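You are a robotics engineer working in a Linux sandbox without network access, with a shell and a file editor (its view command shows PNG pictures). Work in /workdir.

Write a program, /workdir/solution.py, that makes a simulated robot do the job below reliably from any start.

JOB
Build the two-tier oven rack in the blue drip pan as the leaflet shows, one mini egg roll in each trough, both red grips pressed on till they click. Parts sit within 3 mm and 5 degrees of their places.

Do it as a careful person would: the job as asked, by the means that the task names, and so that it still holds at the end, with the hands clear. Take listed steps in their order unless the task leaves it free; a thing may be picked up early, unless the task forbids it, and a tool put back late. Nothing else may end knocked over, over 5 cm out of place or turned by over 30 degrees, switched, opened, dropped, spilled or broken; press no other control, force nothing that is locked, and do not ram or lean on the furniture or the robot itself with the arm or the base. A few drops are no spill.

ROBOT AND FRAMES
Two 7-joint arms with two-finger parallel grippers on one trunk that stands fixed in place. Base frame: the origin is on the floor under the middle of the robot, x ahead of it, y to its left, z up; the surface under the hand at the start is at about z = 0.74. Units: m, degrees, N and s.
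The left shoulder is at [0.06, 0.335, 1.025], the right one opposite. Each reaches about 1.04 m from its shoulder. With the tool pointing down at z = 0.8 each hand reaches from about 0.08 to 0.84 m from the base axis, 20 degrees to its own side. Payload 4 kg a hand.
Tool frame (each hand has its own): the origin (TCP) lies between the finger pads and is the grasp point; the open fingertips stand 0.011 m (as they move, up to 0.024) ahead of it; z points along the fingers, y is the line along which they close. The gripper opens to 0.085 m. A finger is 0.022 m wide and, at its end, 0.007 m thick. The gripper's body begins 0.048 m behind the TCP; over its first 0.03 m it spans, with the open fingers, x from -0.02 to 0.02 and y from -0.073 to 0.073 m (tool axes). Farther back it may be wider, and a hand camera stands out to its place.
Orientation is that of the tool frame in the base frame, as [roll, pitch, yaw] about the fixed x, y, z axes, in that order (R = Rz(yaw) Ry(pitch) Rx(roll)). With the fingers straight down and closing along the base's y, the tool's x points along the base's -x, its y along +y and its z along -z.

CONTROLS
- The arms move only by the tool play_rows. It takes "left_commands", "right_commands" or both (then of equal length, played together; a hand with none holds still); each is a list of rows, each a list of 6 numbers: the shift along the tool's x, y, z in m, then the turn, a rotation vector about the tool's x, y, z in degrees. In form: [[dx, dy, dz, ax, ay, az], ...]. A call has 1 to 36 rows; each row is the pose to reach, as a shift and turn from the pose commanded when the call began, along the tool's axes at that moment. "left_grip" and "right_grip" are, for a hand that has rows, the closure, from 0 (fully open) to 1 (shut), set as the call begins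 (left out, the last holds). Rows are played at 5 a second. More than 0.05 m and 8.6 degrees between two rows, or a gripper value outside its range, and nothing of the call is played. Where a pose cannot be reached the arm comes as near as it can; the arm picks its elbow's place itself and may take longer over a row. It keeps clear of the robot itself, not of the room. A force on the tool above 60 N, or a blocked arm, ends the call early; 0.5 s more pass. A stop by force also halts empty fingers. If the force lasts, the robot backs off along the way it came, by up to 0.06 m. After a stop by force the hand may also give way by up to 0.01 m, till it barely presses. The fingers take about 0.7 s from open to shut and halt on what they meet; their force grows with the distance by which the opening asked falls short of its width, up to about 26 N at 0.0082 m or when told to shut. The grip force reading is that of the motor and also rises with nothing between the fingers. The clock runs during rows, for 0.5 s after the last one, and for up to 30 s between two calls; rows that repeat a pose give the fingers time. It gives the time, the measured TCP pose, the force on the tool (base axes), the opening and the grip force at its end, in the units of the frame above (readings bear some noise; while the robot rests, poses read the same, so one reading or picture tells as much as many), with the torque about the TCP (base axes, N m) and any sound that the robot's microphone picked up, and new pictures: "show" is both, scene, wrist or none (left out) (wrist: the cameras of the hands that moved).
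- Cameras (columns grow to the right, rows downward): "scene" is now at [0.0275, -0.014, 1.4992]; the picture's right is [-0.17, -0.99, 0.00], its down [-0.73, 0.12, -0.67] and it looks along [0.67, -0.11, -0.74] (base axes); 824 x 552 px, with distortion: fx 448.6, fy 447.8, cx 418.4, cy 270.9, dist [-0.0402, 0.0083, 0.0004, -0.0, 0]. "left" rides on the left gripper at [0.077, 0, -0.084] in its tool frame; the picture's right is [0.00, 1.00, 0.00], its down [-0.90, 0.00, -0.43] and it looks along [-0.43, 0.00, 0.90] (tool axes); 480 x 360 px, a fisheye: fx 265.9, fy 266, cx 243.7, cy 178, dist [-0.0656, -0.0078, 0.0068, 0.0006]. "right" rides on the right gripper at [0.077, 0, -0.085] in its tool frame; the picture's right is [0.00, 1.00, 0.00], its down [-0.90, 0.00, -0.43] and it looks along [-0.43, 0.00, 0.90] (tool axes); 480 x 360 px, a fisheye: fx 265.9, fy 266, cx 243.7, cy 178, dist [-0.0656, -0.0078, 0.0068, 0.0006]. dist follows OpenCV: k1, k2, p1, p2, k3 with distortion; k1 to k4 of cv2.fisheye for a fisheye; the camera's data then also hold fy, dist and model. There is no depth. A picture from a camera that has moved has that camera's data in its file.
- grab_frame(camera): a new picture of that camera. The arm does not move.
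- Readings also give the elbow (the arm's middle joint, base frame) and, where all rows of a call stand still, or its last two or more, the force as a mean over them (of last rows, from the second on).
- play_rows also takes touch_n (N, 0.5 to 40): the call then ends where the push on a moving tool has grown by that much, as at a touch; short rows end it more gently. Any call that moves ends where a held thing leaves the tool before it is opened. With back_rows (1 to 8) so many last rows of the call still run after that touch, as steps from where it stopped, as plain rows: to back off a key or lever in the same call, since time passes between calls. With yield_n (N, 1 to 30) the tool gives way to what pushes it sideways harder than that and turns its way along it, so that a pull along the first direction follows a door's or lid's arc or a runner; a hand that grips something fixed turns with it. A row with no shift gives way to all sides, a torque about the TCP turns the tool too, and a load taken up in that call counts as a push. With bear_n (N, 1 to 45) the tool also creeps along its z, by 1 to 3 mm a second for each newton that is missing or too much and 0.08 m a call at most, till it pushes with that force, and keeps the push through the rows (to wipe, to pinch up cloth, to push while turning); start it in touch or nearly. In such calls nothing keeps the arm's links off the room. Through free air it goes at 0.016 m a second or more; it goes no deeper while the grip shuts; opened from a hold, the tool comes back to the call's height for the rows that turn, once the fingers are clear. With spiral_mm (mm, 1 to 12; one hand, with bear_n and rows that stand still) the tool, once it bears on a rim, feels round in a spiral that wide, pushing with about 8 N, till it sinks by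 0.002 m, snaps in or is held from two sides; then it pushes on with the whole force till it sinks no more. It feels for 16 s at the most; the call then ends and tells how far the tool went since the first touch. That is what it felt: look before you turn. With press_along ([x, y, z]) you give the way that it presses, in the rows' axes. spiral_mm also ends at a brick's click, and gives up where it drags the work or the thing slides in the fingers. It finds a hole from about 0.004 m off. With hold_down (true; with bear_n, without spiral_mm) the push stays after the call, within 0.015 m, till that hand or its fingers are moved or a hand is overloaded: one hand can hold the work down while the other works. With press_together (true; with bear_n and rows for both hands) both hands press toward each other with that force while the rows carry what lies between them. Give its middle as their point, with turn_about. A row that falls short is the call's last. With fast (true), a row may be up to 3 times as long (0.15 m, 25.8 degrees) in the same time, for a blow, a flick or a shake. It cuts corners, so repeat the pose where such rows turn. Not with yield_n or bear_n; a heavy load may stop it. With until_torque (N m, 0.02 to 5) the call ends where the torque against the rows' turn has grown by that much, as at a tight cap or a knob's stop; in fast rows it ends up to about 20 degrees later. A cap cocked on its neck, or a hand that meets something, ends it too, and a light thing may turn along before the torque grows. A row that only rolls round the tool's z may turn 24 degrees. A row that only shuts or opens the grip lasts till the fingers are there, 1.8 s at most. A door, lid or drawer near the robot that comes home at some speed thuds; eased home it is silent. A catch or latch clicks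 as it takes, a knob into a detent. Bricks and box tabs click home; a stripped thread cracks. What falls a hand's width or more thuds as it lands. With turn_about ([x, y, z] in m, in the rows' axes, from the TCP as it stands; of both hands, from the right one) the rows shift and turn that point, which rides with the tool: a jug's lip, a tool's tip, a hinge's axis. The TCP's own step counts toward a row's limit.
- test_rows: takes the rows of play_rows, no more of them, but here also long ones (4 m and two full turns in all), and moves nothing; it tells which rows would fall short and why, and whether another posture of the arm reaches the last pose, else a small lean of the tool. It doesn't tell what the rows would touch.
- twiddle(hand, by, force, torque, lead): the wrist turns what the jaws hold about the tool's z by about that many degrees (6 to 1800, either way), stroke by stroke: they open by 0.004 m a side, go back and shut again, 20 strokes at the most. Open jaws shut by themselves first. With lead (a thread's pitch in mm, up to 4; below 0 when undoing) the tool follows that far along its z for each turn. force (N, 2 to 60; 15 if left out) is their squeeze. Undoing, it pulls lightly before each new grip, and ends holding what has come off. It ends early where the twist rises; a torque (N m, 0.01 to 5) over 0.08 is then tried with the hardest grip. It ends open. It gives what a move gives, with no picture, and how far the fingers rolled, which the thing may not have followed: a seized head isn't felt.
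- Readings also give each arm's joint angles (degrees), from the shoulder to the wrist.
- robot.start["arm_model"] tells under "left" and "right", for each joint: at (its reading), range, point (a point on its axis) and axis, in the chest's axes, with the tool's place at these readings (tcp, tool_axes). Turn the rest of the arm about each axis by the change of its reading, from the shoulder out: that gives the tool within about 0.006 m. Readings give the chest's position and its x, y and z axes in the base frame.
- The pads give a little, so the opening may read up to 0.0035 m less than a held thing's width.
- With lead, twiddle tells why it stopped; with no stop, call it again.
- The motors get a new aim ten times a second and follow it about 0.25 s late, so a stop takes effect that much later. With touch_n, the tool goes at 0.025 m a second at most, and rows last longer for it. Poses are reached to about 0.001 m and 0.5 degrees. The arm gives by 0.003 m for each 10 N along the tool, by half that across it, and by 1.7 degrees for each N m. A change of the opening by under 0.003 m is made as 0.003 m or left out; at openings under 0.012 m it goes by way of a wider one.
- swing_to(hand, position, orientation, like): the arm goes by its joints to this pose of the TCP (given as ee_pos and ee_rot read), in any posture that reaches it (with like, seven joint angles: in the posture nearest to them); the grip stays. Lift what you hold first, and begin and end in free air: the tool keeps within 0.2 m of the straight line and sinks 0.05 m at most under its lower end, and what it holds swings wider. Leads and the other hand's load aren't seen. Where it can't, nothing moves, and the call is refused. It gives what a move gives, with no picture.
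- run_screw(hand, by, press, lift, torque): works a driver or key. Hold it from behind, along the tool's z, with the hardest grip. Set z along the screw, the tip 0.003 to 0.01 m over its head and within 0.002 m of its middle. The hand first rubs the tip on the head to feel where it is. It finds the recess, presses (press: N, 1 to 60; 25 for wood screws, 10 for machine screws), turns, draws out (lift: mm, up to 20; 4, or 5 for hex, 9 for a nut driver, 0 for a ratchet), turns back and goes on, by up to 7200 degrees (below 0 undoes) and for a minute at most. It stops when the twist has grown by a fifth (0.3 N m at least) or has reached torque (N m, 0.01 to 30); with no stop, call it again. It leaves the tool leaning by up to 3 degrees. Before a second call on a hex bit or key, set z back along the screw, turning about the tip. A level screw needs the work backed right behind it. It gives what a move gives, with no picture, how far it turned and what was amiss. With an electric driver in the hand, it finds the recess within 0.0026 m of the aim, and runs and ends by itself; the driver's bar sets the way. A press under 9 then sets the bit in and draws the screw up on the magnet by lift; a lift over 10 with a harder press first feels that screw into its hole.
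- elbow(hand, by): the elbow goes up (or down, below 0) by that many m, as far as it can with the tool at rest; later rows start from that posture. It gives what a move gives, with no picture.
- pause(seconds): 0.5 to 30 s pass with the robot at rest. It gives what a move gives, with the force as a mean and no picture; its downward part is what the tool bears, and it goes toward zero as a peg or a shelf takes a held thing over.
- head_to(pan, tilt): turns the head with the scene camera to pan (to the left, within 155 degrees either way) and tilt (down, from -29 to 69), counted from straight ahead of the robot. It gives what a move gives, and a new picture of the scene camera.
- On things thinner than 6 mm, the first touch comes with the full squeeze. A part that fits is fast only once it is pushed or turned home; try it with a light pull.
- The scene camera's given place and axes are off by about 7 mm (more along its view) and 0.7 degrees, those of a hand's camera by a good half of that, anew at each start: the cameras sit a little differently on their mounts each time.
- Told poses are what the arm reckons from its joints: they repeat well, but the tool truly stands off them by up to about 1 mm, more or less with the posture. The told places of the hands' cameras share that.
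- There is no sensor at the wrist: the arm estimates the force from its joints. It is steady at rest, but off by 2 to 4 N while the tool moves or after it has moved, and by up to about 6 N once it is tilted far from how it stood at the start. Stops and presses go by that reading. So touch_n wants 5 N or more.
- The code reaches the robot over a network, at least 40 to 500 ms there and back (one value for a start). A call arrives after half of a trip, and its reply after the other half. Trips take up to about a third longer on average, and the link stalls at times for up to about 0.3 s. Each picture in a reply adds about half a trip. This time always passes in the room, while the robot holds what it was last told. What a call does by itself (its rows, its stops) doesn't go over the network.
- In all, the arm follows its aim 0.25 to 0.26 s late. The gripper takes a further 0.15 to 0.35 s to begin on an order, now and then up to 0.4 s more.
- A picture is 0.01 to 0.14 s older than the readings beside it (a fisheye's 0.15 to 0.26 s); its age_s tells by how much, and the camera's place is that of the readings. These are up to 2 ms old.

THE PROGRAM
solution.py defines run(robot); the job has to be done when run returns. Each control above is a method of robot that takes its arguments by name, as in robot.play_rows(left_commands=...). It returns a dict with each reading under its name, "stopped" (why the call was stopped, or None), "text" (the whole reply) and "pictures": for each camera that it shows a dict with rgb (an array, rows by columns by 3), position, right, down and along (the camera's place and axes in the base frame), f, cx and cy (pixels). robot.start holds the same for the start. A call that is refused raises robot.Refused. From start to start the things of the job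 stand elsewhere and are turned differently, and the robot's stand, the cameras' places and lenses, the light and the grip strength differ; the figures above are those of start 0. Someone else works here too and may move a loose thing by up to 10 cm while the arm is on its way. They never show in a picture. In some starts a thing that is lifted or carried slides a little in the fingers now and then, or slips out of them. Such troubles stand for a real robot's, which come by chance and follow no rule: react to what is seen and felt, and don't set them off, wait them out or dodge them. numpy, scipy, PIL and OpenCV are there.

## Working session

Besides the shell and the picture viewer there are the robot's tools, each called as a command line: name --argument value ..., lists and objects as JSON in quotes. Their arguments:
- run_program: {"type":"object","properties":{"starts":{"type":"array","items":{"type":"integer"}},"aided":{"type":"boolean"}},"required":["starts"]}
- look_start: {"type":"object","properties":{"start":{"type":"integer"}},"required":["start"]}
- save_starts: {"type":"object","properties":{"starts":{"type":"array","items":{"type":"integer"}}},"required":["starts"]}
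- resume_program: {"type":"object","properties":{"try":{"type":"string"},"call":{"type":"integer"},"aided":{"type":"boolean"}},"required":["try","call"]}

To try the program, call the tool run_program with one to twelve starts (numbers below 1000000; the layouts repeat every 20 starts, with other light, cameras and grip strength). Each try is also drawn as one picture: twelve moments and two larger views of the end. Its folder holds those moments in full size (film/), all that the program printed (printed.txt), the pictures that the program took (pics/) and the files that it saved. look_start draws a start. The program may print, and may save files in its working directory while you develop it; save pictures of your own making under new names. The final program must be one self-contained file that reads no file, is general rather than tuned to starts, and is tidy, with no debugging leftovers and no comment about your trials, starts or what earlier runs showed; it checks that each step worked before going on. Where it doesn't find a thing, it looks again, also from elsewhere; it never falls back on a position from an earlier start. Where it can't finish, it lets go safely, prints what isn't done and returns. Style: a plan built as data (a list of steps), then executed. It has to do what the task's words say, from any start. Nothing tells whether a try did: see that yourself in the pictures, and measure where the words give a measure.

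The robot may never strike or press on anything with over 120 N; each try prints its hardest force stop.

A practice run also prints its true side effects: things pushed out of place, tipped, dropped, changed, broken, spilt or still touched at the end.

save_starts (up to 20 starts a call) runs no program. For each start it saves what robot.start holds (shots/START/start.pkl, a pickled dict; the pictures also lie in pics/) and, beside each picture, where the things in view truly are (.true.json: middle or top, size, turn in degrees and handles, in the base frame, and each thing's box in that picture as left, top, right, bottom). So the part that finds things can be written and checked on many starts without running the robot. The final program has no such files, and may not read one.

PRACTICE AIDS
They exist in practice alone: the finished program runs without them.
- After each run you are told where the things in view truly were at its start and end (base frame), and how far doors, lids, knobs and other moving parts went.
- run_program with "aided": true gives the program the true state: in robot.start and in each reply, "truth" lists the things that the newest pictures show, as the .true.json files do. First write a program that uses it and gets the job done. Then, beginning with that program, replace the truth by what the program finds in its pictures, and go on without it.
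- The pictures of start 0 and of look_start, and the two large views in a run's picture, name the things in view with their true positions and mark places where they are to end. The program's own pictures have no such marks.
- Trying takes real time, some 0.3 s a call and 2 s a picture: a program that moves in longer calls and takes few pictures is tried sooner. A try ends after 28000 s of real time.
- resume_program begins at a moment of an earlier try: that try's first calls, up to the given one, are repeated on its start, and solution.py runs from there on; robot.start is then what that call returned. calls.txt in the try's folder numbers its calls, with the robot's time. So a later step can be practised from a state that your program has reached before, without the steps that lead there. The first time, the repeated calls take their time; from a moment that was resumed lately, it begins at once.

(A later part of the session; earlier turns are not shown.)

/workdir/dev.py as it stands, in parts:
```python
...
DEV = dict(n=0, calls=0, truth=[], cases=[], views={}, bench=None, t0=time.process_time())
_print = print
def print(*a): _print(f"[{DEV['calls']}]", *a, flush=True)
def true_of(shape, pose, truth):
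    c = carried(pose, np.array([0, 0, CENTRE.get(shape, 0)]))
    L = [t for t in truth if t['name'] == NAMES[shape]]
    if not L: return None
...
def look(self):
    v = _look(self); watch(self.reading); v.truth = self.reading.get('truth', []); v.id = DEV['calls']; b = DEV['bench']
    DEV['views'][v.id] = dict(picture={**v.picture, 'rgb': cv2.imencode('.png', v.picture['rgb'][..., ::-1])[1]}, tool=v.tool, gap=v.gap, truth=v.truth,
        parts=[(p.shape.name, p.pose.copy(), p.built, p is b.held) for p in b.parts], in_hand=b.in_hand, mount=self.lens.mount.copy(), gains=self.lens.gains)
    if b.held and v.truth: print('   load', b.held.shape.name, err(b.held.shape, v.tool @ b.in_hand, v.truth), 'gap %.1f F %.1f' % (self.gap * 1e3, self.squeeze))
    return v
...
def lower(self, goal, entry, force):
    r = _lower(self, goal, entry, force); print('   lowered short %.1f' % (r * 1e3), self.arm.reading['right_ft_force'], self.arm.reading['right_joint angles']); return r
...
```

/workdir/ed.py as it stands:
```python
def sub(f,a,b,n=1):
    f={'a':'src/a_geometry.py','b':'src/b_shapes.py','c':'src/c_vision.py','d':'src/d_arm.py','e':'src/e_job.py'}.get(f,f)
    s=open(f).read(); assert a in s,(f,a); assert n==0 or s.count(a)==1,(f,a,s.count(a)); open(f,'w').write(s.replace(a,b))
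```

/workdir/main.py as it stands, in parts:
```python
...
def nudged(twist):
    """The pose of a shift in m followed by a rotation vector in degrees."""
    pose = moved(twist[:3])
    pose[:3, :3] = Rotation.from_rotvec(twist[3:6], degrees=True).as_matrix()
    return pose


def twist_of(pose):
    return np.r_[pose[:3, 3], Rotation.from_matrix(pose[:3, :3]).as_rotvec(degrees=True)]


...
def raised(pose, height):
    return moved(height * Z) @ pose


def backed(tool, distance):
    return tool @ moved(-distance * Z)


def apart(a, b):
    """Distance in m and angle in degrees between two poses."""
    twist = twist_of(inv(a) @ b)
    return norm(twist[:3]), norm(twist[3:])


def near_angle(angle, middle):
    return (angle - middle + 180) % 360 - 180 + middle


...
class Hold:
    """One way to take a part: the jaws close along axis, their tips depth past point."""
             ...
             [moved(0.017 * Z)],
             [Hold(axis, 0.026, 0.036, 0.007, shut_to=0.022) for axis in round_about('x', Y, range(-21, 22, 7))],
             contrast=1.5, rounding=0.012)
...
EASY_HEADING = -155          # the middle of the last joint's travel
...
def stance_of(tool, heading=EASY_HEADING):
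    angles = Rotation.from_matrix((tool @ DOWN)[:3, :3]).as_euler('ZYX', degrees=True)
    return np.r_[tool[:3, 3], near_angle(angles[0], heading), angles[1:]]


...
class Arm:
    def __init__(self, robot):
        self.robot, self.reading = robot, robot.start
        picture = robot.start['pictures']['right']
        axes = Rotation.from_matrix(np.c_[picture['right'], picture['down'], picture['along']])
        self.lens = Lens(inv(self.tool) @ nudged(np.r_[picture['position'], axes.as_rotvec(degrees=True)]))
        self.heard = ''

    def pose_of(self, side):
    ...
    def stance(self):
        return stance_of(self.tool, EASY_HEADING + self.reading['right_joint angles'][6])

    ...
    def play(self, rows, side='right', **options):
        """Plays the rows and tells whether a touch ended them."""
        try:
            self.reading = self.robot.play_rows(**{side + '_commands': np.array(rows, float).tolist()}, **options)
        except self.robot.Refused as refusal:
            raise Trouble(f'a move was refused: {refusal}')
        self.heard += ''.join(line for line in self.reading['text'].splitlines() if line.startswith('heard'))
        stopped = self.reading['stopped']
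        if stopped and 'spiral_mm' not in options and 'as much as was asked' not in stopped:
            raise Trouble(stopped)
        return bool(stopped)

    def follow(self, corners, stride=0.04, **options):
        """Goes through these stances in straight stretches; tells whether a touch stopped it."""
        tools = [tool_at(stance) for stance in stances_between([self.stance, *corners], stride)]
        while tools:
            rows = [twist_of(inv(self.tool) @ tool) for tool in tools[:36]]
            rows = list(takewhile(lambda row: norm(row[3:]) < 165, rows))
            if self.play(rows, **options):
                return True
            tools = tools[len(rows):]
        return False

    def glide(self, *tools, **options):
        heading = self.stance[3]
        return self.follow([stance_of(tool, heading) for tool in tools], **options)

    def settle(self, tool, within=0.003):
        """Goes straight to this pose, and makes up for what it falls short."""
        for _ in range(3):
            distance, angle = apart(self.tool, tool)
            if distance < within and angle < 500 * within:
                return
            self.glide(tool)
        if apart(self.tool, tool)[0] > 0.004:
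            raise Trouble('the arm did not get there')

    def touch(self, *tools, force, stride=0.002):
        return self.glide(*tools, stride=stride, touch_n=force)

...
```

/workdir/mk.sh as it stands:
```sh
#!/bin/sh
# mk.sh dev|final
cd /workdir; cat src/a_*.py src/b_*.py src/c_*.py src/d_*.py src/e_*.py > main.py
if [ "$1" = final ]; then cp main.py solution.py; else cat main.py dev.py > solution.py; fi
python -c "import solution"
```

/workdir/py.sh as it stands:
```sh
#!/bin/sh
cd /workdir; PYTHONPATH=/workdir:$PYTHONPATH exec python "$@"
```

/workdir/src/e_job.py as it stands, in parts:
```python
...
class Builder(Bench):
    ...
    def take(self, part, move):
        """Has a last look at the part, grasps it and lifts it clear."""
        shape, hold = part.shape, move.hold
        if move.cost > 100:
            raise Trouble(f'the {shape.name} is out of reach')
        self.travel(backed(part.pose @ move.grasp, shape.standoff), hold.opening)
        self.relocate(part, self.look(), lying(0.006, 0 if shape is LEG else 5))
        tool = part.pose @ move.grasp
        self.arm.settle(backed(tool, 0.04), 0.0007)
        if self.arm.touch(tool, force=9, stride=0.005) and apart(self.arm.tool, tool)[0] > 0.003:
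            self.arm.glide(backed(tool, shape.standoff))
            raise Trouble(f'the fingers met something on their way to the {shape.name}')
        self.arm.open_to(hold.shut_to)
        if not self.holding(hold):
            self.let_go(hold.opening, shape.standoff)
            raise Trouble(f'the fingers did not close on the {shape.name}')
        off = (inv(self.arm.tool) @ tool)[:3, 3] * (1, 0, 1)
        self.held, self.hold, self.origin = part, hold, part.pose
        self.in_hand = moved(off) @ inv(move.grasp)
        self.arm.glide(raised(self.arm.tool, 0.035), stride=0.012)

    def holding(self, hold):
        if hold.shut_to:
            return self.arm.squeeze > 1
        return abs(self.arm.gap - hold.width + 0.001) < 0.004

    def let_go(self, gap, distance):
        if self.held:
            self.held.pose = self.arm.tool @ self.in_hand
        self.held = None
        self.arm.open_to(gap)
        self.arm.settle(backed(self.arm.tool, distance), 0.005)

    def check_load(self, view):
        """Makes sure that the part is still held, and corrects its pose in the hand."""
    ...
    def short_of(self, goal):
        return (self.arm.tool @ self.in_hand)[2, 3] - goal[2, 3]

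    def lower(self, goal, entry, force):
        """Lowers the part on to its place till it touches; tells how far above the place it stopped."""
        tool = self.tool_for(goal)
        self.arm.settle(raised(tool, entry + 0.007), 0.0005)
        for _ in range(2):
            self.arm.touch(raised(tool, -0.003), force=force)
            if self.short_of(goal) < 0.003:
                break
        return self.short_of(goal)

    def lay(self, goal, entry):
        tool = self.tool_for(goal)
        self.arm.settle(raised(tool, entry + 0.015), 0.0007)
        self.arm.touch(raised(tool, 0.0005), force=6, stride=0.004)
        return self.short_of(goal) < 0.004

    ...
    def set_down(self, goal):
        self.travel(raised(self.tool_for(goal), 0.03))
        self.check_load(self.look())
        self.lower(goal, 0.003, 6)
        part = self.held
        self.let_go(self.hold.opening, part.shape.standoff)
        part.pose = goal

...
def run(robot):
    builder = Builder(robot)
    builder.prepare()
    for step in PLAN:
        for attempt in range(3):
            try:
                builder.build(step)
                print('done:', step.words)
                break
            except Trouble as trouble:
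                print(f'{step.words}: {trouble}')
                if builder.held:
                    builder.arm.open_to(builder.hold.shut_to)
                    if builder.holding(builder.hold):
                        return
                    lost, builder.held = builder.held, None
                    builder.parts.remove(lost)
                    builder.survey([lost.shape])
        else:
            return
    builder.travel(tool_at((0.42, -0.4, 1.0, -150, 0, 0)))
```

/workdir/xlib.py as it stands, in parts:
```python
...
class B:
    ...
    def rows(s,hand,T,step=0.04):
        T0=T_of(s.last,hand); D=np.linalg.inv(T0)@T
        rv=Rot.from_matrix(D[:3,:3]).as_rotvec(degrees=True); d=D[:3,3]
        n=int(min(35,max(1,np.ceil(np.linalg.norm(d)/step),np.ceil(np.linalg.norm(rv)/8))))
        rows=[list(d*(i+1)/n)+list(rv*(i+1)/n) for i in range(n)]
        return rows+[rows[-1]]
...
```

View /workdir/tmp/a.png

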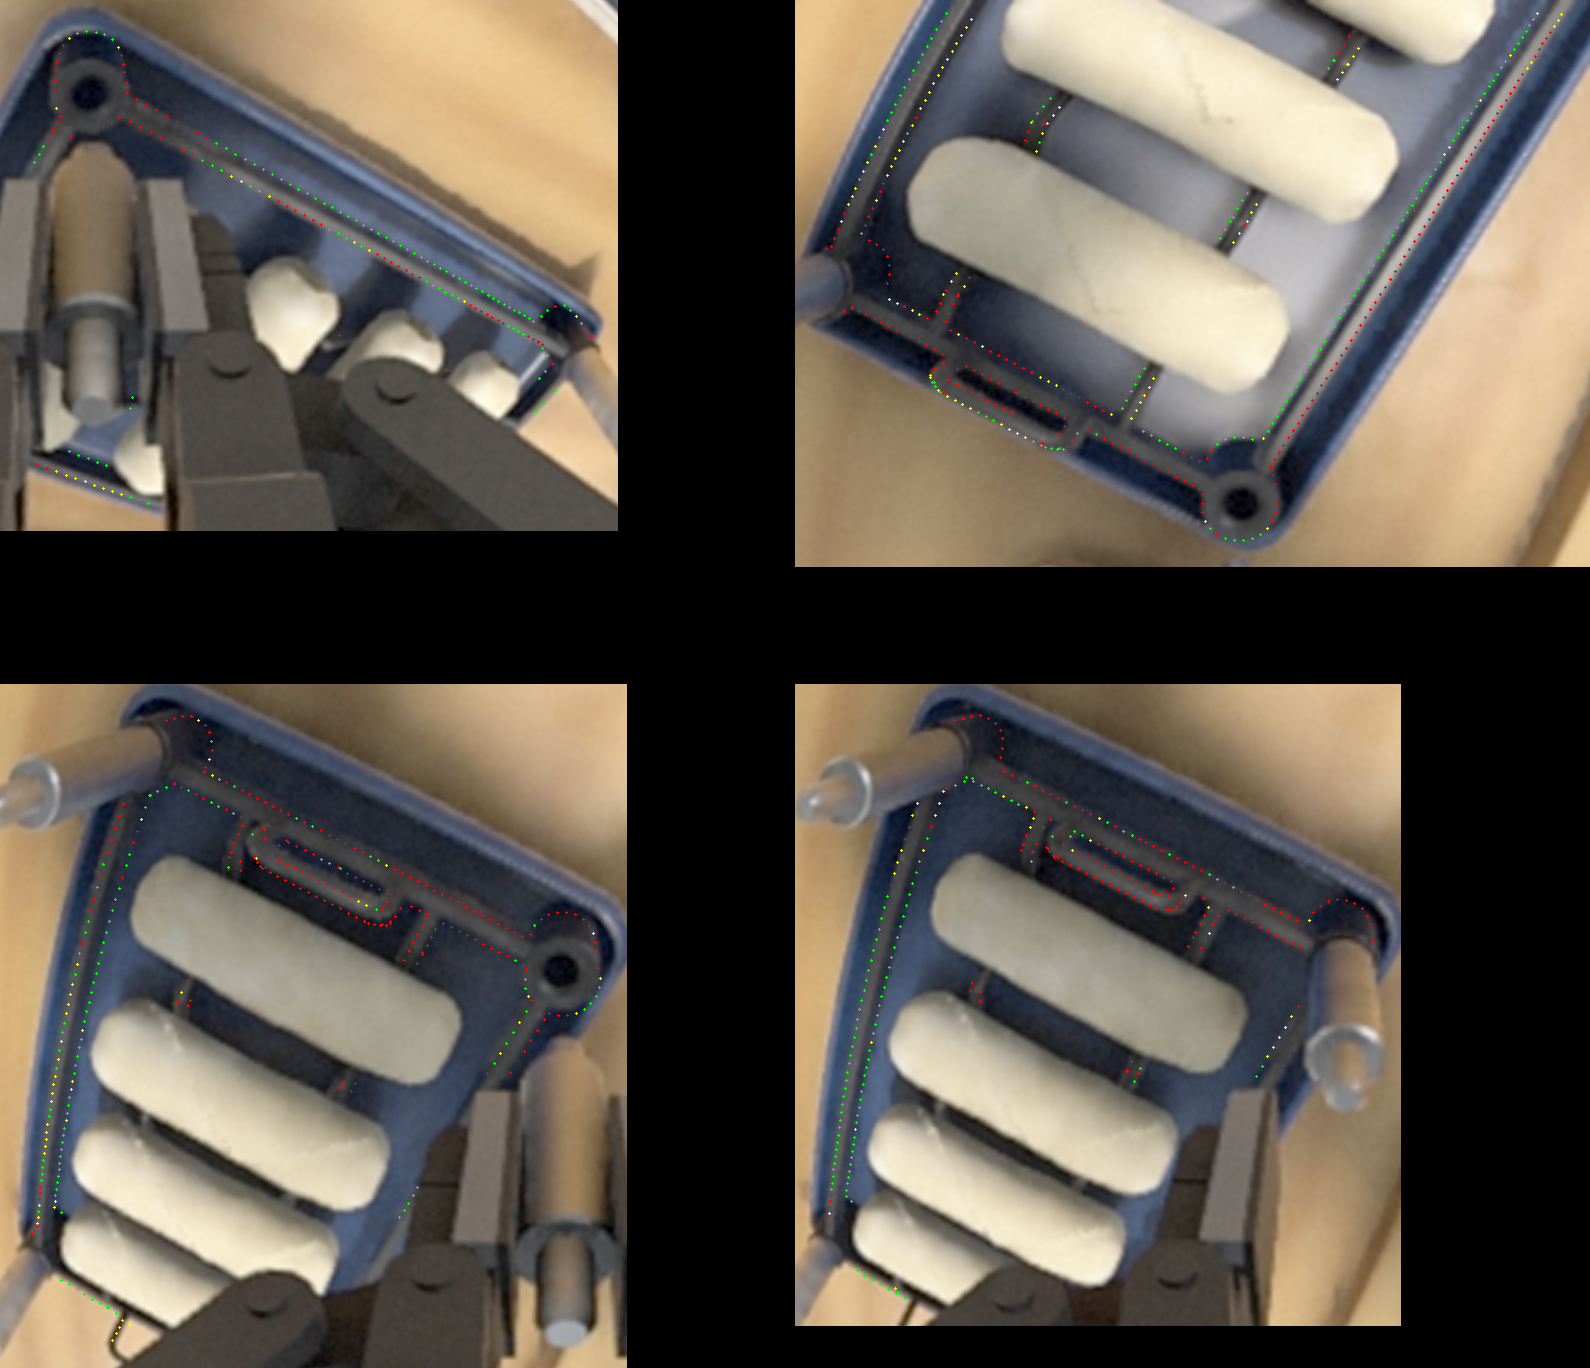

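```bash
cd /workdir && cat > tmp/e1.py <<'EOF'
from ed import sub
sub('b', "Hold(axis, 0.026, 0.036, 0.007, shut_to=0.022)", "Hold(axis, 0.026, 0.036, 0.009, shut_to=0.02555)")
sub('d', """        self.heard = ''
""", """        self.aim, self.heard = self.tool, ''
""")
sub('d', "return stance_of(self.tool, EASY_HEADING", "return stance_of(self.aim, EASY_HEADING")
sub('d', """        stopped = self.reading['stopped']
""", """        stopped = self.reading['stopped']
        if side == 'right':
            self.aim = self.aim @ nudged(rows[-1])
        if stopped or not close(self.aim, self.tool, 0.0015, 0.8):
            self.aim = self.tool
""")
sub('d', "twist_of(inv(self.tool) @ tool) for tool in tools[:36]", "twist_of(inv(self.aim) @ tool) for tool in tools[:36]")
sub('d', """    def settle(self, tool, within=0.003):
        \"\"\"Goes straight to this pose, and makes up for what it falls short.\"\"\"
        for _ in range(3):
            distance, angle = apart(self.tool, tool)
            if distance < within and angle < 500 * within:
                return
            self.glide(tool)
        if apart(self.tool, tool)[0] > 0.004:
""", """    def settle(self, tool, stride=0.04):
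        \"\"\"Goes straight to this pose, and makes up for what it falls short.\"\"\"
        for _ in range(3):
            if not close(self.aim, tool, 0.0002, 0.1):
                self.glide(tool, stride=stride)
        if not close(self.tool, tool, 0.004, 3):
""")
sub('a', """def near_angle""", """def close(a, b, distance, angle):
    return all(np.less(apart(a, b), (distance, angle)))


def near_angle""")
sub('e', "self.arm.settle(backed(tool, 0.04), 0.0007)", "self.arm.settle(backed(tool, 0.04))")
sub('e', "self.arm.settle(backed(self.arm.tool, distance), 0.005)", "self.arm.settle(backed(self.arm.tool, distance))")
sub('e', "self.arm.settle(raised(tool, entry + 0.007), 0.0005)", "self.arm.settle(raised(tool, entry + 0.007))")
sub('e', "self.arm.settle(raised(tool, entry + 0.015), 0.0007)", "self.arm.settle(raised(tool, entry + 0.015), stride=0.015)")
sub('e', "self.arm.touch(raised(tool, 0.0005), force=6, stride=0.004)\n        return self.short_of(goal) < 0.004", "self.arm.touch(raised(tool, 0.001), force=6, stride=0.004)\n        return self.short_of(goal) < 0.005")
sub('e', """        if hold.shut_to:
            return self.arm.squeeze > 1
        return abs""", """        return abs""")
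sub('e', """        self.check_load(self.look())
        self.lower(goal, 0.003, 6)""", """        self.lower(goal, 0.005, 6)""")
sub('e', "self.arm.glide(raised(self.arm.tool, 0.035), stride=0.012)", "self.arm.glide(raised(self.arm.aim, 0.035), stride=0.007)")
sub('e', """                    if builder.holding(builder.hold):""", """                    if builder.holding(builder.hold) and not builder.hold.shut_to:""")
sub('dev.py', """def print(*a): _print(f"[{DEV['calls']}]", *a, flush=True)""", """def print(*a):
    with open('log.txt', 'a') as f: _print(f"[{DEV['calls']}]", *a, file=f)
    s = str(a[0])
    if not s.startswith(('   ', 'take', 'search', 'done')) or 'WATCH' in s or (s == '   text' and 'snap' not in str(a)): _print(f"[{DEV['calls']}]", *a, flush=True)""")
EOF
./py.sh tmp/e1.py && ./mk.sh dev
```

```text
(no output)
```

run_program --starts '[0,2,3,4]' --aided true

```text
start 0: the program ran to its end; ended at 651 s after 280 calls; force stops 0; side effects: rack grip0 is still touched; picture: runs/021_start0/film.png
truly, at the start (base frame, m): blue drip pan middle [0.626, -0.146, 0.749], turned -76.0 degrees; black lower rack middle [0.457, -0.426, 0.763], turned -94.0 degrees; silver upper rack middle [0.653, -0.443, 0.762], turned -95.0 degrees; rack leg middle [0.479, -0.093, 0.783], turned -99.0 degrees; rack leg middle [0.473, -0.132, 0.783], turned -99.0 degrees; rack leg middle [0.466, -0.172, 0.783], turned -99.0 degrees; rack leg middle [0.459, -0.211, 0.783], turned -99.0 degrees; mini egg roll middle [0.518, 0.224, 0.757], turned 7.0 degrees; mini egg roll middle [0.524, 0.172, 0.757], turned 7.0 degrees; mini egg roll middle [0.53, 0.121, 0.757], turned 7.0 degrees; mini egg roll middle [0.536, 0.069, 0.757], turned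 7.0 degrees; mini egg roll middle [0.637, 0.238, 0.757], turned 7.0 degrees; mini egg roll middle [0.643, 0.186, 0.757], turned 7.0 degrees; mini egg roll middle [0.649, 0.134, 0.757], turned 7.0 degrees; mini egg roll middle [0.655, 0.083, 0.757], turned 7.0 degrees; red grip middle [0.39, -0.178, 0.748], turned 45.0 degrees
truly, at the end (base frame, m): blue drip pan middle [0.634, -0.131, 0.749], turned -75.0 degrees; black lower rack middle [0.636, -0.127, 0.767], turned -75.0 degrees; silver upper rack middle [0.639, -0.123, 0.845], turned -73.0 degrees; rack leg middle [0.718, -0.208, 0.793], turned 97.0 degrees; rack leg middle [0.665, -0.013, 0.793], turned -73.0 degrees; rack leg middle [0.554, -0.046, 0.793], turned 98.0 degrees; rack leg middle [0.606, -0.241, 0.793], turned 151.0 degrees; mini egg roll middle [0.518, 0.224, 0.757], turned 7.0 degrees; mini egg roll middle [0.524, 0.172, 0.757], turned 7.0 degrees; mini egg roll middle [0.53, 0.121, 0.757], turned 7.0 degrees; mini egg roll middle [0.536, 0.069, 0.757], turned 7.0 degrees; mini egg roll middle [0.618, -0.064, 0.769], turned 15.0 degrees; mini egg roll middle [0.63, -0.107, 0.769], turned 15.0 degrees; mini egg roll middle [0.666, 0.243, 0.757], turned -19.0 degrees; mini egg roll middle [0.654, -0.191, 0.769], turned 15.0 degrees; red grip middle [0.517, 0.053, 0.981], turned -90.0 degrees
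[83]    text ['stopped in row 1 (right hand): the held thing left the tool; the commanded pose is now the measured one']
[83] egg roll into the lower trough at 22 mm: stopped in row 1 (right hand): the held thing left the tool; the commanded pose is now the measured one
[85]    WATCH mini egg roll [0.657, 0.22, 0.757] -20.0 180
[99] egg roll into the lower trough at 22 mm: the egg roll was not where it had been
[117]    text ['stopped in row 1 (right hand): the held thing left the tool; the commanded pose is now the measured one']
[117] egg roll into the lower trough at 66 mm: stopped in row 1 (right hand): the held thing left the tool; the commanded pose is now the measured one
[259]    WATCH blue drip pan [0.634, -0.131, 0.749] -75.0 0
[259]    WATCH black lower rack [0.636, -0.127, 0.767] -75.0 0
[259]    WATCH silver upper rack [0.639, -0.123, 0.845] -73.0 4
[259]    WATCH rack leg [0.718, -0.208, 0.793] 97.0 0
[259]    WATCH rack leg [0.665, -0.013, 0.793] -73.0 4
[259]    WATCH rack leg [0.554, -0.046, 0.793] 98.0 0
[259]    WATCH rack leg [0.606, -0.241, 0.793] 151.0 3
[259]    WATCH mini egg roll [0.618, -0.064, 0.769] 15.0 11
[259]    WATCH mini egg roll [0.63, -0.107, 0.769] 15.0 3
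[259]    WATCH mini egg roll [0.654, -0.191, 0.769] 15.0 34
[279] red grip on to the tab at 100 mm: the upper rack was not where it had been
[280] cpu 32 views 76

start 2: the program ran to its end; ended at 643 s after 297 calls; force stops 0; side effects: none; picture: runs/021_start2/film.png
truly, at the start (base frame, m): blue drip pan middle [0.465, -0.221, 0.749], turned -90.0 degrees; black lower rack middle [0.295, -0.505, 0.763], turned -88.0 degrees; silver upper rack middle [0.483, -0.518, 0.762], turned 74.0 degrees; rack leg middle [0.335, -0.176, 0.783], turned -128.0 degrees; rack leg middle [0.311, -0.208, 0.783], turned -128.0 degrees; rack leg middle [0.286, -0.24, 0.783], turned -128.0 degrees; rack leg middle [0.262, -0.271, 0.783], turned -128.0 degrees; mini egg roll middle [0.344, 0.155, 0.757], turned 17.0 degrees; mini egg roll middle [0.359, 0.106, 0.757], turned 17.0 degrees; mini egg roll middle [0.374, 0.056, 0.757], turned 17.0 degrees; mini egg roll middle [0.389, 0.006, 0.757], turned 17.0 degrees; mini egg roll middle [0.459, 0.19, 0.757], turned 17.0 degrees; mini egg roll middle [0.474, 0.14, 0.757], turned 17.0 degrees; mini egg roll middle [0.489, 0.09, 0.757], turned 17.0 degrees; mini egg roll middle [0.504, 0.041, 0.757], turned 17.0 degrees; red grip middle [0.22, 0.092, 0.748], turned -91.0 degrees
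truly, at the end (base frame, m): blue drip pan middle [0.465, -0.221, 0.749], turned -90.0 degrees; black lower rack middle [0.466, -0.222, 0.767], turned -90.0 degrees; silver upper rack middle [0.467, -0.222, 0.838], turned 90.0 degrees; rack leg middle [0.524, -0.321, 0.793], turned 113.0 degrees; rack leg middle [0.525, -0.122, 0.793], turned -116.0 degrees; rack leg middle [0.409, -0.121, 0.793], turned -165.0 degrees; rack leg middle [0.408, -0.321, 0.793], turned -157.0 degrees; mini egg roll middle [0.343, 0.158, 0.757], turned 16.0 degrees; mini egg roll middle [0.466, -0.287, 0.841], turned 0.0 degrees; mini egg roll middle [0.466, -0.199, 0.841], turned 0.0 degrees; mini egg roll middle [0.466, -0.243, 0.841], turned 0.0 degrees; mini egg roll middle [0.465, -0.156, 0.769], turned 0.0 degrees; mini egg roll middle [0.466, -0.2, 0.769], turned 0.0 degrees; mini egg roll middle [0.466, -0.244, 0.769], turned 0.0 degrees; mini egg roll middle [0.466, -0.288, 0.769], turned 0.0 degrees; red grip middle [0.467, -0.122, 0.858], turned -90.0 degrees
[297] cpu 25 views 72

start 3: the program ran to its end; ended at 603 s after 302 calls; force stops 0; side effects: none; picture: runs/021_start3/film.png
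truly, at the start (base frame, m): blue drip pan middle [0.54, -0.193, 0.749], turned -94.0 degrees; black lower rack middle [0.354, -0.491, 0.763], turned 115.0 degrees; silver upper rack middle [0.545, -0.485, 0.762], turned -90.0 degrees; rack leg middle [0.374, -0.063, 0.783], turned -93.0 degrees; rack leg middle [0.372, -0.103, 0.783], turned -93.0 degrees; rack leg middle [0.37, -0.143, 0.783], turned -93.0 degrees; rack leg middle [0.367, -0.183, 0.783], turned -93.0 degrees; mini egg roll middle [0.383, 0.187, 0.757], turned -4.0 degrees; mini egg roll middle [0.379, 0.135, 0.757], turned -4.0 degrees; mini egg roll middle [0.376, 0.084, 0.757], turned -4.0 degrees; mini egg roll middle [0.372, 0.032, 0.757], turned -4.0 degrees; mini egg roll middle [0.503, 0.179, 0.757], turned -4.0 degrees; mini egg roll middle [0.499, 0.127, 0.757], turned -4.0 degrees; mini egg roll middle [0.495, 0.075, 0.757], turned -4.0 degrees; mini egg roll middle [0.492, 0.023, 0.757], turned -4.0 degrees; red grip middle [0.36, -0.269, 0.748], turned 63.0 degrees
truly, at the end (base frame, m): blue drip pan middle [0.54, -0.193, 0.749], turned -94.0 degrees; black lower rack middle [0.541, -0.194, 0.767], turned 86.0 degrees; silver upper rack middle [0.542, -0.195, 0.838], turned -94.0 degrees; rack leg middle [0.593, -0.298, 0.793], turned -67.0 degrees; rack leg middle [0.606, -0.098, 0.793], turned -126.0 degrees; rack leg middle [0.49, -0.091, 0.793], turned -126.0 degrees; rack leg middle [0.477, -0.29, 0.793], turned -127.0 degrees; mini egg roll middle [0.539, -0.215, 0.769], turned -4.0 degrees; mini egg roll middle [0.546, -0.129, 0.841], turned -4.0 degrees; mini egg roll middle [0.542, -0.173, 0.841], turned -4.0 degrees; mini egg roll middle [0.539, -0.217, 0.841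], turned -4.0 degrees; mini egg roll middle [0.545, -0.128, 0.769], turned -4.0 degrees; mini egg roll middle [0.542, -0.172, 0.769], turned -4.0 degrees; mini egg roll middle [0.536, -0.259, 0.769], turned -4.0 degrees; mini egg roll middle [0.537, -0.261, 0.841], turned -4.0 degrees; red grip middle [0.548, -0.095, 0.858], turned 86.0 degrees
[302] cpu 29 views 73

start 4: the program crashed; ended at 594 s after 285 calls; force stops 0; side effects: mini roll7 is still touched; picture: runs/021_start4/film.png
truly, at the start (base frame, m): blue drip pan middle [0.676, -0.161, 0.749], turned -91.0 degrees; black lower rack middle [0.438, -0.49, 0.763], turned 65.0 degrees; silver upper rack middle [0.693, -0.463, 0.762], turned 78.0 degrees; rack leg middle [0.545, -0.019, 0.783], turned -108.0 degrees; rack leg middle [0.533, -0.057, 0.783], turned -108.0 degrees; rack leg middle [0.52, -0.095, 0.783], turned -108.0 degrees; rack leg middle [0.508, -0.133, 0.783], turned -108.0 degrees; mini egg roll middle [0.512, 0.221, 0.757], turned 5.0 degrees; mini egg roll middle [0.517, 0.169, 0.757], turned 5.0 degrees; mini egg roll middle [0.522, 0.118, 0.757], turned 5.0 degrees; mini egg roll middle [0.526, 0.066, 0.757], turned 5.0 degrees; mini egg roll middle [0.632, 0.232, 0.757], turned 5.0 degrees; mini egg roll middle [0.636, 0.18, 0.757], turned 5.0 degrees; mini egg roll middle [0.641, 0.129, 0.757], turned 5.0 degrees; mini egg roll middle [0.646, 0.077, 0.757], turned 5.0 degrees; red grip middle [0.549, -0.217, 0.748], turned -57.0 degrees
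truly, at the end (base frame, m): blue drip pan middle [0.684, -0.207, 0.749], turned -91.0 degrees; black lower rack middle [0.685, -0.21, 0.767], turned 89.0 degrees; silver upper rack middle [0.685, -0.215, 0.845], turned 89.0 degrees; rack leg middle [0.741, -0.313, 0.793], turned -140.0 degrees; rack leg middle [0.745, -0.111, 0.793], turned -144.0 degrees; rack leg middle [0.628, -0.107, 0.793], turned 127.0 degrees; rack leg middle [0.625, -0.31, 0.793], turned 130.0 degrees; mini egg roll middle [0.682, -0.275, 0.769], turned -1.0 degrees; mini egg roll middle [0.517, 0.169, 0.757], turned 5.0 degrees; mini egg roll middle [0.522, 0.118, 0.757], turned 5.0 degrees; mini egg roll middle [0.526, 0.066, 0.757], turned 5.0 degrees; mini egg roll middle [0.687, -0.143, 0.769], turned -1.0 degrees; mini egg roll middle [0.685, -0.187, 0.769], turned -1.0 degrees; mini egg roll middle [0.684, -0.231, 0.769], turned -1.0 degrees; mini egg roll middle [0.563, 0.015, 0.974], turned 1.0 degrees; red grip middle [0.687, -0.117, 0.873], turned -91.0 degrees
 by 0.027 m and 1.0 degrees)']
[285]    text ['right hand out of reach, approached as far as the arm can: row 1 (row 1: joint 7 at its end (1 is at the shoulder); short by 0.025 m and 1.0 degrees)']
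[285] cpu 28 views 73
Traceback (most recent call last):
  File "solution.py", line 1092, in run
    builder.build(step)
    ~~~~~~~~~~~~~^^^^^^
  File "solution.py", line 1061, in build
    self.seat(base, local)
    ~~~~~~~~~^^^^^^^^^^^^^
  File "solution.py", line 975, in seat
    self.relocate(base, view, lying(0.002, 1))
    ~~~~~~~~~~~~~^^^^^^^^^^^^^^^^^^^^^^^^^^^^^
  File "solution.py", line 728, in relocate
    self.survey([part.shape])
    ~~~~~~~~~~~^^^^^^^^^^^^^^
  File "solution.py", line 753, in survey
    views += [self.look_at(self.middle + (x, y, 0), 0.36, heading) for x, y, heading in spots]
              ~~~~~~~~~~~~^^^^^^^^^^^^^^^^^^^^^^^^^^^^^^^^^^^^^^^^
  File "solution.py", line 709, in look_at
    self.travel(tool_for(min(product(range(-300, 1, 15), range(-30, 41, 10)), key=cost)))
    ~~~~~~~~~~~^^^^^^^^^^^^^^^^^^^^^^^^^^^^^^^^^^^^^^^^^^^^^^^^^^^^^^^^^^^^^^^^^^^^^^^^^^
  File "solution.py", line 690, in travel
    self.arm.settle(tool)
    ~~~~~~~~~~~~~~~^^^^^^
  File "solution.py", line 595, in settle
    raise Trouble('the arm did not get there')
<run_path>.Trouble: the arm did not get there

During handling of the above exception, another exception occurred:

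Traceback (most recent call last):
  File "solution.py", line 1190, in run
    try: _run(robot)
         ~~~~^^^^^^^
  File "solution.py", line 1103, in run
    builder.survey([lost.shape])
    ~~~~~~~~~~~~~~^^^^^^^^^^^^^^
  File "solution.py", line 753, in survey
    views += [self.look_at(self.middle + (x, y, 0), 0.36, heading) for x, y, heading in spots]
              ~~~~~~~~~~~~^^^^^^^^^^^^^^^^^^^^^^^^^^^^^^^^^^^^^^^^
  File "solution.py", line 709, in look_at
    self.travel(tool_for(min(product(range(-300, 1, 15), range(-30, 41, 10)), key=cost)))
    ~~~~~~~~~~~^^^^^^^^^^^^^^^^^^^^^^^^^^^^^^^^^^^^^^^^^^^^^^^^^^^^^^^^^^^^^^^^^^^^^^^^^^
  File "solution.py", line 690, in travel
    self.arm.settle(tool)
    ~~~~~~~~~~~~~~~^^^^^^
  File "solution.py", line 595, in settle
    raise Trouble('the arm did not get there')
<run_path>.Trouble: the arm did not get there
```

```bash
cd /workdir; cut -c1-190 runs/021_start0/log.txt | sed -n '28,75p;125,200p'
```

```text
[67]    fit egg roll  0.93/1 moved 2.1 0.5 (1.5 -1.4 -0.0|0.1 t0)
[71]    took gap 26.0 F 0.3 [31.0, 72.4, -46.0, 38.7, 52.3, 65.2, -54.7]
[73]    load egg roll (0.9 -1.1 2.7|2.3 t14) gap 26.0 F 0.4
[73]    fit lower rack  0.77/1 moved 0.2 0.1 (0.6 -1.4 0.0|0.5 t0)
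[78]    fit lower rack  0.74/1 moved 0.2 0.1 (0.5 -1.4 0.0|0.4 t0)
[78]    fit egg roll  0.97/1 moved 0.7 0.0 (1.0 -1.8 0.0|0.5 t2)
[78] done: egg roll into the lower trough at -22 mm
[78] take egg roll cost 2.9 [   0.64    0.13    0.77 -175.14   14.89   -7.24] -> [   0.63   -0.17    0.79 -167.43   14.89   -7.24]
[80]    fit egg roll  0.92/1 moved 1.7 0.2 (1.5 -1.0 -0.0|-0.1 t0)
[83]    text ['stopped in row 1 (right hand): the held thing left the tool; the commanded pose is now the measured one']
[83] egg roll into the lower trough at 22 mm: stopped in row 1 (right hand): the held thing left the tool; the commanded pose is now the measured one
[83] take egg roll cost 3.0 [   0.65    0.13    0.77 -174.92   14.89   -7.24] -> [   0.63   -0.17    0.79 -167.43   14.89   -7.24]
[85]    WATCH mini egg roll [0.657, 0.22, 0.757] -20.0 180
[85]    fit egg roll  0.13/1 moved 6.2 8.9 (-10.4 52.2 -0.0|-9.0 t0)
[87]    fit egg roll  0.00/0 moved 0.0 0.0 (-4.5 50.0 -0.0|-0.1 t0)
[99] search egg roll 6 missing 0
[99] egg roll into the lower trough at 22 mm: the egg roll was not where it had been
[99] take egg roll cost 5.2 [   0.65    0.22    0.78 -203.96   19.38  -14.86] -> [   0.63   -0.18    0.79 -170.59   19.38  -14.86]
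[101]    fit egg roll  0.91/1 moved 2.0 0.3 (1.1 -1.3 0.0|0.7 t180)
[105]    took gap 26.0 F 0.0 [38.7, 72.6, -37.3, 35.8, 55.5, 62.3, -88.3]
[107]    load egg roll (11.7 -43.7 59.5|0.5 t2) gap 26.0 F 0.0
[107]    fit lower rack  0.73/1 moved 0.4 0.0 (0.1 -1.5 0.0|0.4 t0)
[112]    fit lower rack  0.73/1 moved 0.2 0.0 (0.1 -1.7 0.0|0.4 t0)
[112]    fit egg roll  0.21/1 moved 6.1 1.9 (6.4 -46.9 0.0|2.4 t2)
[112] done: egg roll into the lower trough at 22 mm
[112] take egg roll cost 4.6 [   0.65    0.08    0.77 -171.41   14.89    7.24] -> [   0.64   -0.21    0.79 -163.71   14.89    7.24]
[114]    fit egg roll  0.87/1 moved 1.5 0.4 (0.6 -1.8 -0.0|0.1 t0)
[117]    text ['stopped in row 1 (right hand): the held thing left the tool; the commanded pose is now the measured one']
[117] egg roll into the lower trough at 66 mm: stopped in row 1 (right hand): the held thing left the tool; the commanded pose is now the measured one
[117] take egg roll cost 4.6 [   0.65    0.08    0.77 -170.99   14.89    7.24] -> [   0.64   -0.21    0.79 -163.71   14.89    7.24]
[119]    fit egg roll  0.78/1 moved 2.5 2.0 (0.3 -1.8 -0.0|0.2 t23)
[123]    took gap 26.0 F 0.8 [27.2, 68.6, -42.4, 47.1, 57.2, 71.0, -52.6]
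[125]    load egg roll (-0.2 -0.5 3.2|-0.6 t28) gap 26.0 F 1.5
[125]    fit lower rack  0.62/1 moved 0.8 0.1 (-0.5 -1.2 0.0|0.5 t0)
[130]    fit lower rack  0.57/1 moved 0.5 0.0 (-0.3 -1.6 0.0|0.5 t0)
[130]    CHEAT lower rack
[130]    fit egg roll  0.90/1 moved 2.0 0.2 (0.8 -2.0 0.0|0.3 t34)
[130] done: egg roll into the lower trough at 66 mm
[130] take leg cost 0.0 [   0.48   -0.09    0.8  -240.1     0.      0.  ] -> [  0.71  -0.23   0.81 -45.48  -0.     0.  ]
[132]    fit leg  0.82/1 moved 0.8 0.0 (0.7 -1.8 0.0|0.0 t0)
[136]    took gap 14.8 F 26.1 [5.9, 43.1, -37.8, 95.3, 31.6, 52.7, -115.9]
[139]    load leg (-0.0 -0.2 -0.1|0.0 t0) gap 14.8 F 25.6
[139]    fit lower rack  0.77/1 moved 0.8 0.1 (-0.9 -1.9 0.0|0.4 t0)
[141]    lowered short -0.1 [-1.9, -1.7, 6.5] [-11.5, 74.8, -71.2, 51.5, 66.5, 85.1, 97.9]
[145]    fit lower rack  0.75/1 moved 0.7 0.2 (-0.3 -2.2 0.0|0.6 t0)
[145]    fit leg  0.96/1 moved 0.7 0.0 (-0.1 -0.0 0.0|0.0 t0)
[145] done: leg into the socket at 100, 58 mm
[145] take leg cost 0.0 [  0.47  -0.13   0.8  -60.11  -5.     0.  ] -> [  0.66  -0.04   0.81 -35.38  -5.     0.  ]
[228]    fit red grip  1.00/1 moved 1.5 0.5 -
[232]    took gap 15.6 F 26.0 [-24.5, 42.1, -18.7, 95.9, 17.5, 44.9, -61.5]
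[234]    load red grip - gap 15.6 F 26.0
[234]    fit red grip held 0.92/1 moved 1.4 0.2 -
[234]    fit upper rack  0.80/1 moved 1.3 0.1 (1.4 -1.7 0.0|0.7 t0)
[236]    lowered short -0.1 [0.1, -1.4, 5.9] [12.1, 54.1, -35.8, 61.0, 29.8, 73.4, -29.4]
[237]    text ['heard: snap']
[241]    fit upper rack  0.84/1 moved 0.3 0.1 (1.2 -1.4 0.0|0.6 t0)
[241]    fit red grip  1.00/1 moved 0.7 1.2 -
[241] done: red grip on to the tab at -100 mm
[243]    fit red grip  1.00/1 moved 2.1 0.8 (0.3 -0.2 0.0|0.1 t90)
[243] take red grip cost 4.6 [   0.4    -0.17    0.77 -314.9    40.      0.  ] -> [   0.49   -0.41    0.77 -120.    -50.      0.  ]
[246]    fit red grip  1.00/1 moved 1.1 0.7 (-0.5 -1.0 0.0|-0.6 t90)
[250]    took gap 42.4 F 25.4 [41.0, 56.4, 16.5, 80.0, -2.1, 83.6, -161.3]
[254]    lowered short -0.5 [-1.6, 0.9, 6.6] [0.6, 65.8, -22.0, 78.4, 50.4, 89.1, 16.8]
[257] take red grip cost 0.0 [  0.49  -0.43   0.77 -30.     0.     0.  ] -> [   0.65   -0.25    0.88 -165.4    -0.      0.  ]
[259]    WATCH blue drip pan [0.634, -0.131, 0.749] -75.0 0
[259]    WATCH black lower rack [0.636, -0.127, 0.767] -75.0 0
[259]    WATCH silver upper rack [0.639, -0.123, 0.845] -73.0 4
[259]    WATCH rack leg [0.718, -0.208, 0.793] 97.0 0
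[259]    WATCH rack leg [0.665, -0.013, 0.793] -73.0 4
[259]    WATCH rack leg [0.554, -0.046, 0.793] 98.0 0
[259]    WATCH rack leg [0.606, -0.241, 0.793] 151.0 3
[259]    WATCH mini egg roll [0.618, -0.064, 0.769] 15.0 11
[259]    WATCH mini egg roll [0.63, -0.107, 0.769] 15.0 3
[259]    WATCH mini egg roll [0.654, -0.191, 0.769] 15.0 34
[259]    fit red grip  1.00/1 moved 0.7 0.7 (-0.3 -0.1 0.0|0.7 t180)
[263]    took gap 15.6 F 25.8 [-48.0, 51.3, -57.5, 105.3, 53.3, 55.3, 116.8]
[265]    load red grip (0.1 -0.5 -0.5|-0.1 t180) gap 15.6 F 25.6
[265]    fit red grip held 0.92/1 moved 1.8 1.2 (-1.0 -0.7 -1.9|-0.0 t180)
[265]    fit upper rack  0.14/1 moved 2.2 0.1 (-10.8 -24.2 -7.0|-2.3 t4)
[267]    load red grip (-0.7 -1.5 -1.2|0.2 t170) gap 15.6 F 26.0
[267]    fit upper rack  0.13/1 moved 3.3 0.9 (-9.9 -29.6 -7.0|-1.5 t4)
[269]    load red grip (0.8 -1.3 -2.3|0.4 t160) gap 15.6 F 26.0
[271]    load red grip (0.7 -1.6 -1.6|0.3 t170) gap 15.6 F 26.1
[273]    load red grip (-0.4 -1.7 -2.2|0.3 t170) gap 15.6 F 25.9
[275]    load red grip (-0.3 -1.5 -1.9|0.2 t170) gap 15.6 F 25.9
[277]    load red grip (-0.7 -0.8 -1.7|0.3 t170) gap 15.2 F 25.1
[279]    load red grip (-0.3 -0.7 -1.2|0.3 t170) gap 15.2 F 25.9
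[279] search upper rack 0 missing 0
[279] red grip on to the tab at 100 mm: the upper rack was not where it had been
[280] cpu 32 views 76
```

```bash
cd /workdir && for r in 017_start0 017_start1 018_start1 019_start0; do echo == $r; cut -c1-330 runs/$r/printed.txt | head -24; done; sed -n '/^def run/,$p' runs/018_start1/solution.py | tail -45
```

```text
== 017_start0
0 25 shut 25.2/0.9 w 25.2/1.1 w 25.2/0.8 w 25.2/0.7 lift 25.2/0.7 carry 25.2/0.2 w 25.2/0.5 down 25.2/0.5
1 24.5 shut 24.8/1.3 w 24.8/1.7 w 24.8/1.1 w 24.8/1.3 lift 24.8/1.0 carry 24.8/1.7 w 24.8/1.6 down 24.8/0.9
2 24 stopped in row 1 (right hand): the held  24.4/0.0
3 23.5 shut 24.0/1.4 w 24.0/1.5 w 24.0/1.8 w 24.0/1.4 lift 24.0/1.4 carry 24.0/1.8 w 24.0/1.3 down 24.0/1.7
4 23 shut 24.0/1.5 w 24.0/1.9 w 24.0/2.6 w 24.0/2.3 lift 24.0/1.7 carry 24.0/1.8 w 24.0/1.9 down 24.0/2.1
5 22.5 shut 23.6/2.0 w 23.6/2.2 w 23.6/2.1 w 23.6/2.0 lift 23.6/1.8 carry 23.6/2.1 w 23.6/2.2 down 23.6/1.8
6 22 shut 22.8/3.1 w 22.8/3.1 w 22.8/3.3 w 22.8/3.4 lift 22.8/3.5 carry 22.8/3.1 w 22.8/3.0 down 22.8/3.7
7 21 shut 22.4/3.9 w 22.4/4.3 w 22.4/3.1 w 22.4/3.4 lift 22.4/4.1 carry 22.4/3.7 w 22.4/3.9 down 22.4/3.6
== 017_start1
0 25 shut 24.7/1.0 w 24.7/1.2 w 24.7/0.6 w 24.7/0.7 lift 24.7/0.5 carry 24.7/0.7 w 24.7/0.5 down 24.7/1.0
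1 24.5 shut 18.5/13.8 stopped in row 2 (right hand): the held  24.4/0.1
2 24 shut 26.0/7.2 w 26.0/7.7 w 26.0/6.9 w 26.0/6.7 lift 24.7/2.7 stopped in row 3 (right hand): the held  23.9/2.2
3 23.5 shut 22.9/3.5 w 22.9/3.0 w 22.9/3.2 w 22.9/3.8 lift 22.9/2.9 carry 22.9/3.1 w 22.9/3.0 down 22.9/3.1
4 23 shut 23.1/3.0 w 23.1/3.0 w 23.1/3.0 w 23.1/2.2 lift 23.1/2.7 carry 23.1/2.7 w 23.1/2.2 down 23.1/2.3
5 22.5 shut 23.1/2.7 w 23.1/2.8 w 23.1/3.4 w 23.1/2.9 lift 23.1/3.1 carry 23.1/2.4 w 23.1/2.5 down 23.1/2.8
6 22 shut 22.9/3.7 w 22.9/3.3 w 22.9/3.1 w 22.9/3.4 lift 22.9/3.0 carry 22.9/3.8 w 22.9/3.2 down 22.9/3.1
7 21 shut 22.1/5.1 w 22.1/4.8 w 22.1/4.6 w 22.1/4.8 lift 22.1/4.7 carry 22.1/4.3 w 22.1/4.7 down 22.1/4.4
== 018_start1
0 (22,) 22.9/4.4 22.1/4.7 22.9/2.9 22.9/3.0 22.4/3.7 LEFT 22.4/0.1
1 (25.5,) 25.5/0.4 25.5/0.6 25.5/0.1 26.0/0.9 26.0/0.7 25.2/1.1 25.5/1.3 25.5/0.9 26.0/0.4 26.0/0.6 25.2/0.3 25.5/1.1 25.5/0.5 26.0/0.5
2 (25.5, 22.5) 26.0/0.4>22.9/2.6 26.0/0.1>22.9/3.0 26.0/0.3>22.9/3.2 26.0/1.3>22.9/3.3 26.0/1.0>22.9/3.6 26.0/0.7>22.9/3.0 26.0/0.5>22.9/3.1 26.0/0.9>22.9/3.3 26.0/0.4>22.9/3.7 26.0/0.0>22.9/3.4 26.0/1.3>22.9/3.1 26.0/0.7>22.9/2.9 26.0/0.7>22.9/3.2 26.0/0.7>22.9/3.4
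3 (27, 24) 23.9/0.7 24.4/1.4 23.1/2.7 24.4/1.5 23.1/2.6 24.4/1.5 22.1/0.4 23.9/1.5 24.4/1.4 22.1/4.7 24.4/0.8 22.1/4.7 24.4/1.3 22.4/6.7
4 (25,) 25.2/0.6 25.2/0.9 23.7/2.2 23.7/2.0 24.7/0.7 25.2/0.8 25.2/1.0 23.7/2.1 24.7/0.7 25.2/0.6 25.2/1.1 23.7/2.5 24.7/1.4 25.2/1.2
5 (28.5, 25.5, 22.5) 25.2/0.7>23.1/3.1 25.2/0.6>23.1/2.5 26.5/1.3>23.1/3.1 26.0/0.4>23.1/2.8 26.0/0.6>22.9/3.3 26.0/0.4>19.2/21.0
6 (26.5, 23.5) 23.7/0.1 23.9/1.4 22.1/5.4 23.9/1.4 23.7/2.5 23.9/1.4 23.9/2.3 21.6/6.0 23.9/1.7 22.9/2.9 23.9/1.5 23.7/2.0 23.9/1.7 22.9/2.9
7 (25.2, 22.2) 25.5/0.8>22.9/2.8 25.5/0.2>22.9/3.2 25.5/0.6>22.9/3.1 25.5/0.7>22.9/3.1 25.5/0.4>22.9/3.6 25.5/0.3>22.9/3.2 25.5/1.1>22.9/3.5 25.5/0.8>22.9/3.9 25.5/0.3>22.9/3.4 25.5/0.3>LEFT 26.0/0.1
== 019_start0
0 | 25.8 | 26.0/0.6 [-1  1 -2] | 26.4/0.6 [ 1  1 -2] | 26.4/0.0 [-1  1 -2] | 25.6/0.2 [-3  1 -2] | 26.0/0.8 [-4  1 -2]
1 | 25.6 | 26.0/0.0 [ 42  30 -31] | 26.0/0.0 [ 42  29 -30] | 26.0/0.2 [ 42  30 -30] | 26.0/0.1 [ 42  29 -30] | 26.0/0.0 [ 42  29 -31]
2 | 25.5 | 26.0/0.2 [ 0  1 -2] | 25.6/0.5 [-1  1 -2] | 25.6/0.8 [-2  1 -3] | 26.0/0.2 [-2  1 -4] | 25.6/1.4 [-4  1 -2]
3 | 25.4 | 26.0/1.4 [-1  1 -2] | 26.0/0.6 [-1  1 -2] | 25.6/1.2 [-1  0 -3] | 25.6/0.7 [-2  1  1] | 26.0/1.0 [-3  1 -3]
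4 | 25.3 | 26.0/0.7 [ 2  1 -1] | 25.6/1.1 [ 1  1 -1] | 26.0/1.0 [-1  1 -4] | 24.0/1.8 [-1  1  0] | 25.2/0.4 [-1  1  0]
5 | 25.2 | 22.0/13.7 LEFT
6 | 25.1 | 24.0/1.6 [0 1 0] | 25.6/1.3 [0 1 0] | 24.8/4.5 [  0   1 -31] | 28.0/0.2 LEFT
7 | 25.0 | 25.2/1.1 [0 1 0] |  LEFT
def run(robot):
    builder = Builder(robot)
    builder.prepare()
    for step in PLAN:
        for attempt in range(3):
            try:
                builder.build(step)
                print('done:', step.words)
                break
            except Trouble as trouble:
                print(f'{step.words}: {trouble}')
                if builder.held:
                    builder.arm.open_to(builder.hold.shut_to)
                    if builder.holding(builder.hold):
                        return
                    lost, builder.held = builder.held, None
                    builder.parts.remove(lost)
                    builder.survey([lost.shape])
        else:
            return
    builder.travel(tool_at((0.42, -0.4, 1.0, -150, 0, 0)))

SEQ = [(22,), (25.5,), (25.5, 22.5), (27, 24), (25,), (28.5, 25.5, 22.5), (26.5, 23.5), (25.2, 22.2)]
def run(robot):
    b = Builder(robot); arm = b.arm; arm.park_left(np.array([0.35, 0.5]))
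    rolls = [t for t in robot.start['truth'] if t['name'] == 'mini egg roll']
    for k, (t, seq) in enumerate(zip(rolls, SEQ)):
        lean = 25 if t['centre'][0] > .6 else 10
        tool = backed(tool_at([*t['centre'], t['yaw'] - 180, lean, 0]), fingertip(.026) - .007)
        out = []
        b.travel(backed(tool, .04), .036); arm.glide(tool, stride=.01)
        for rep in range(14):
            s = []
            try:
                for ask in seq:
                    c = arm.reading['clock']; arm.open_to(ask * MM)
                    if ask < 26: s.append('%.1f/%.1f' % (arm.gap * 1e3, arm.squeeze))
            except Trouble as e: s.append('LEFT %.1f/%.1f' % (arm.gap * 1e3, arm.squeeze))
            out.append('>'.join(s)); bad = arm.squeeze > 9 or 'LEFT' in s[-1]
            arm.open_to(.036)
            if bad: break
        arm.glide(backed(tool, .05))
        print(k, seq, *out)
```

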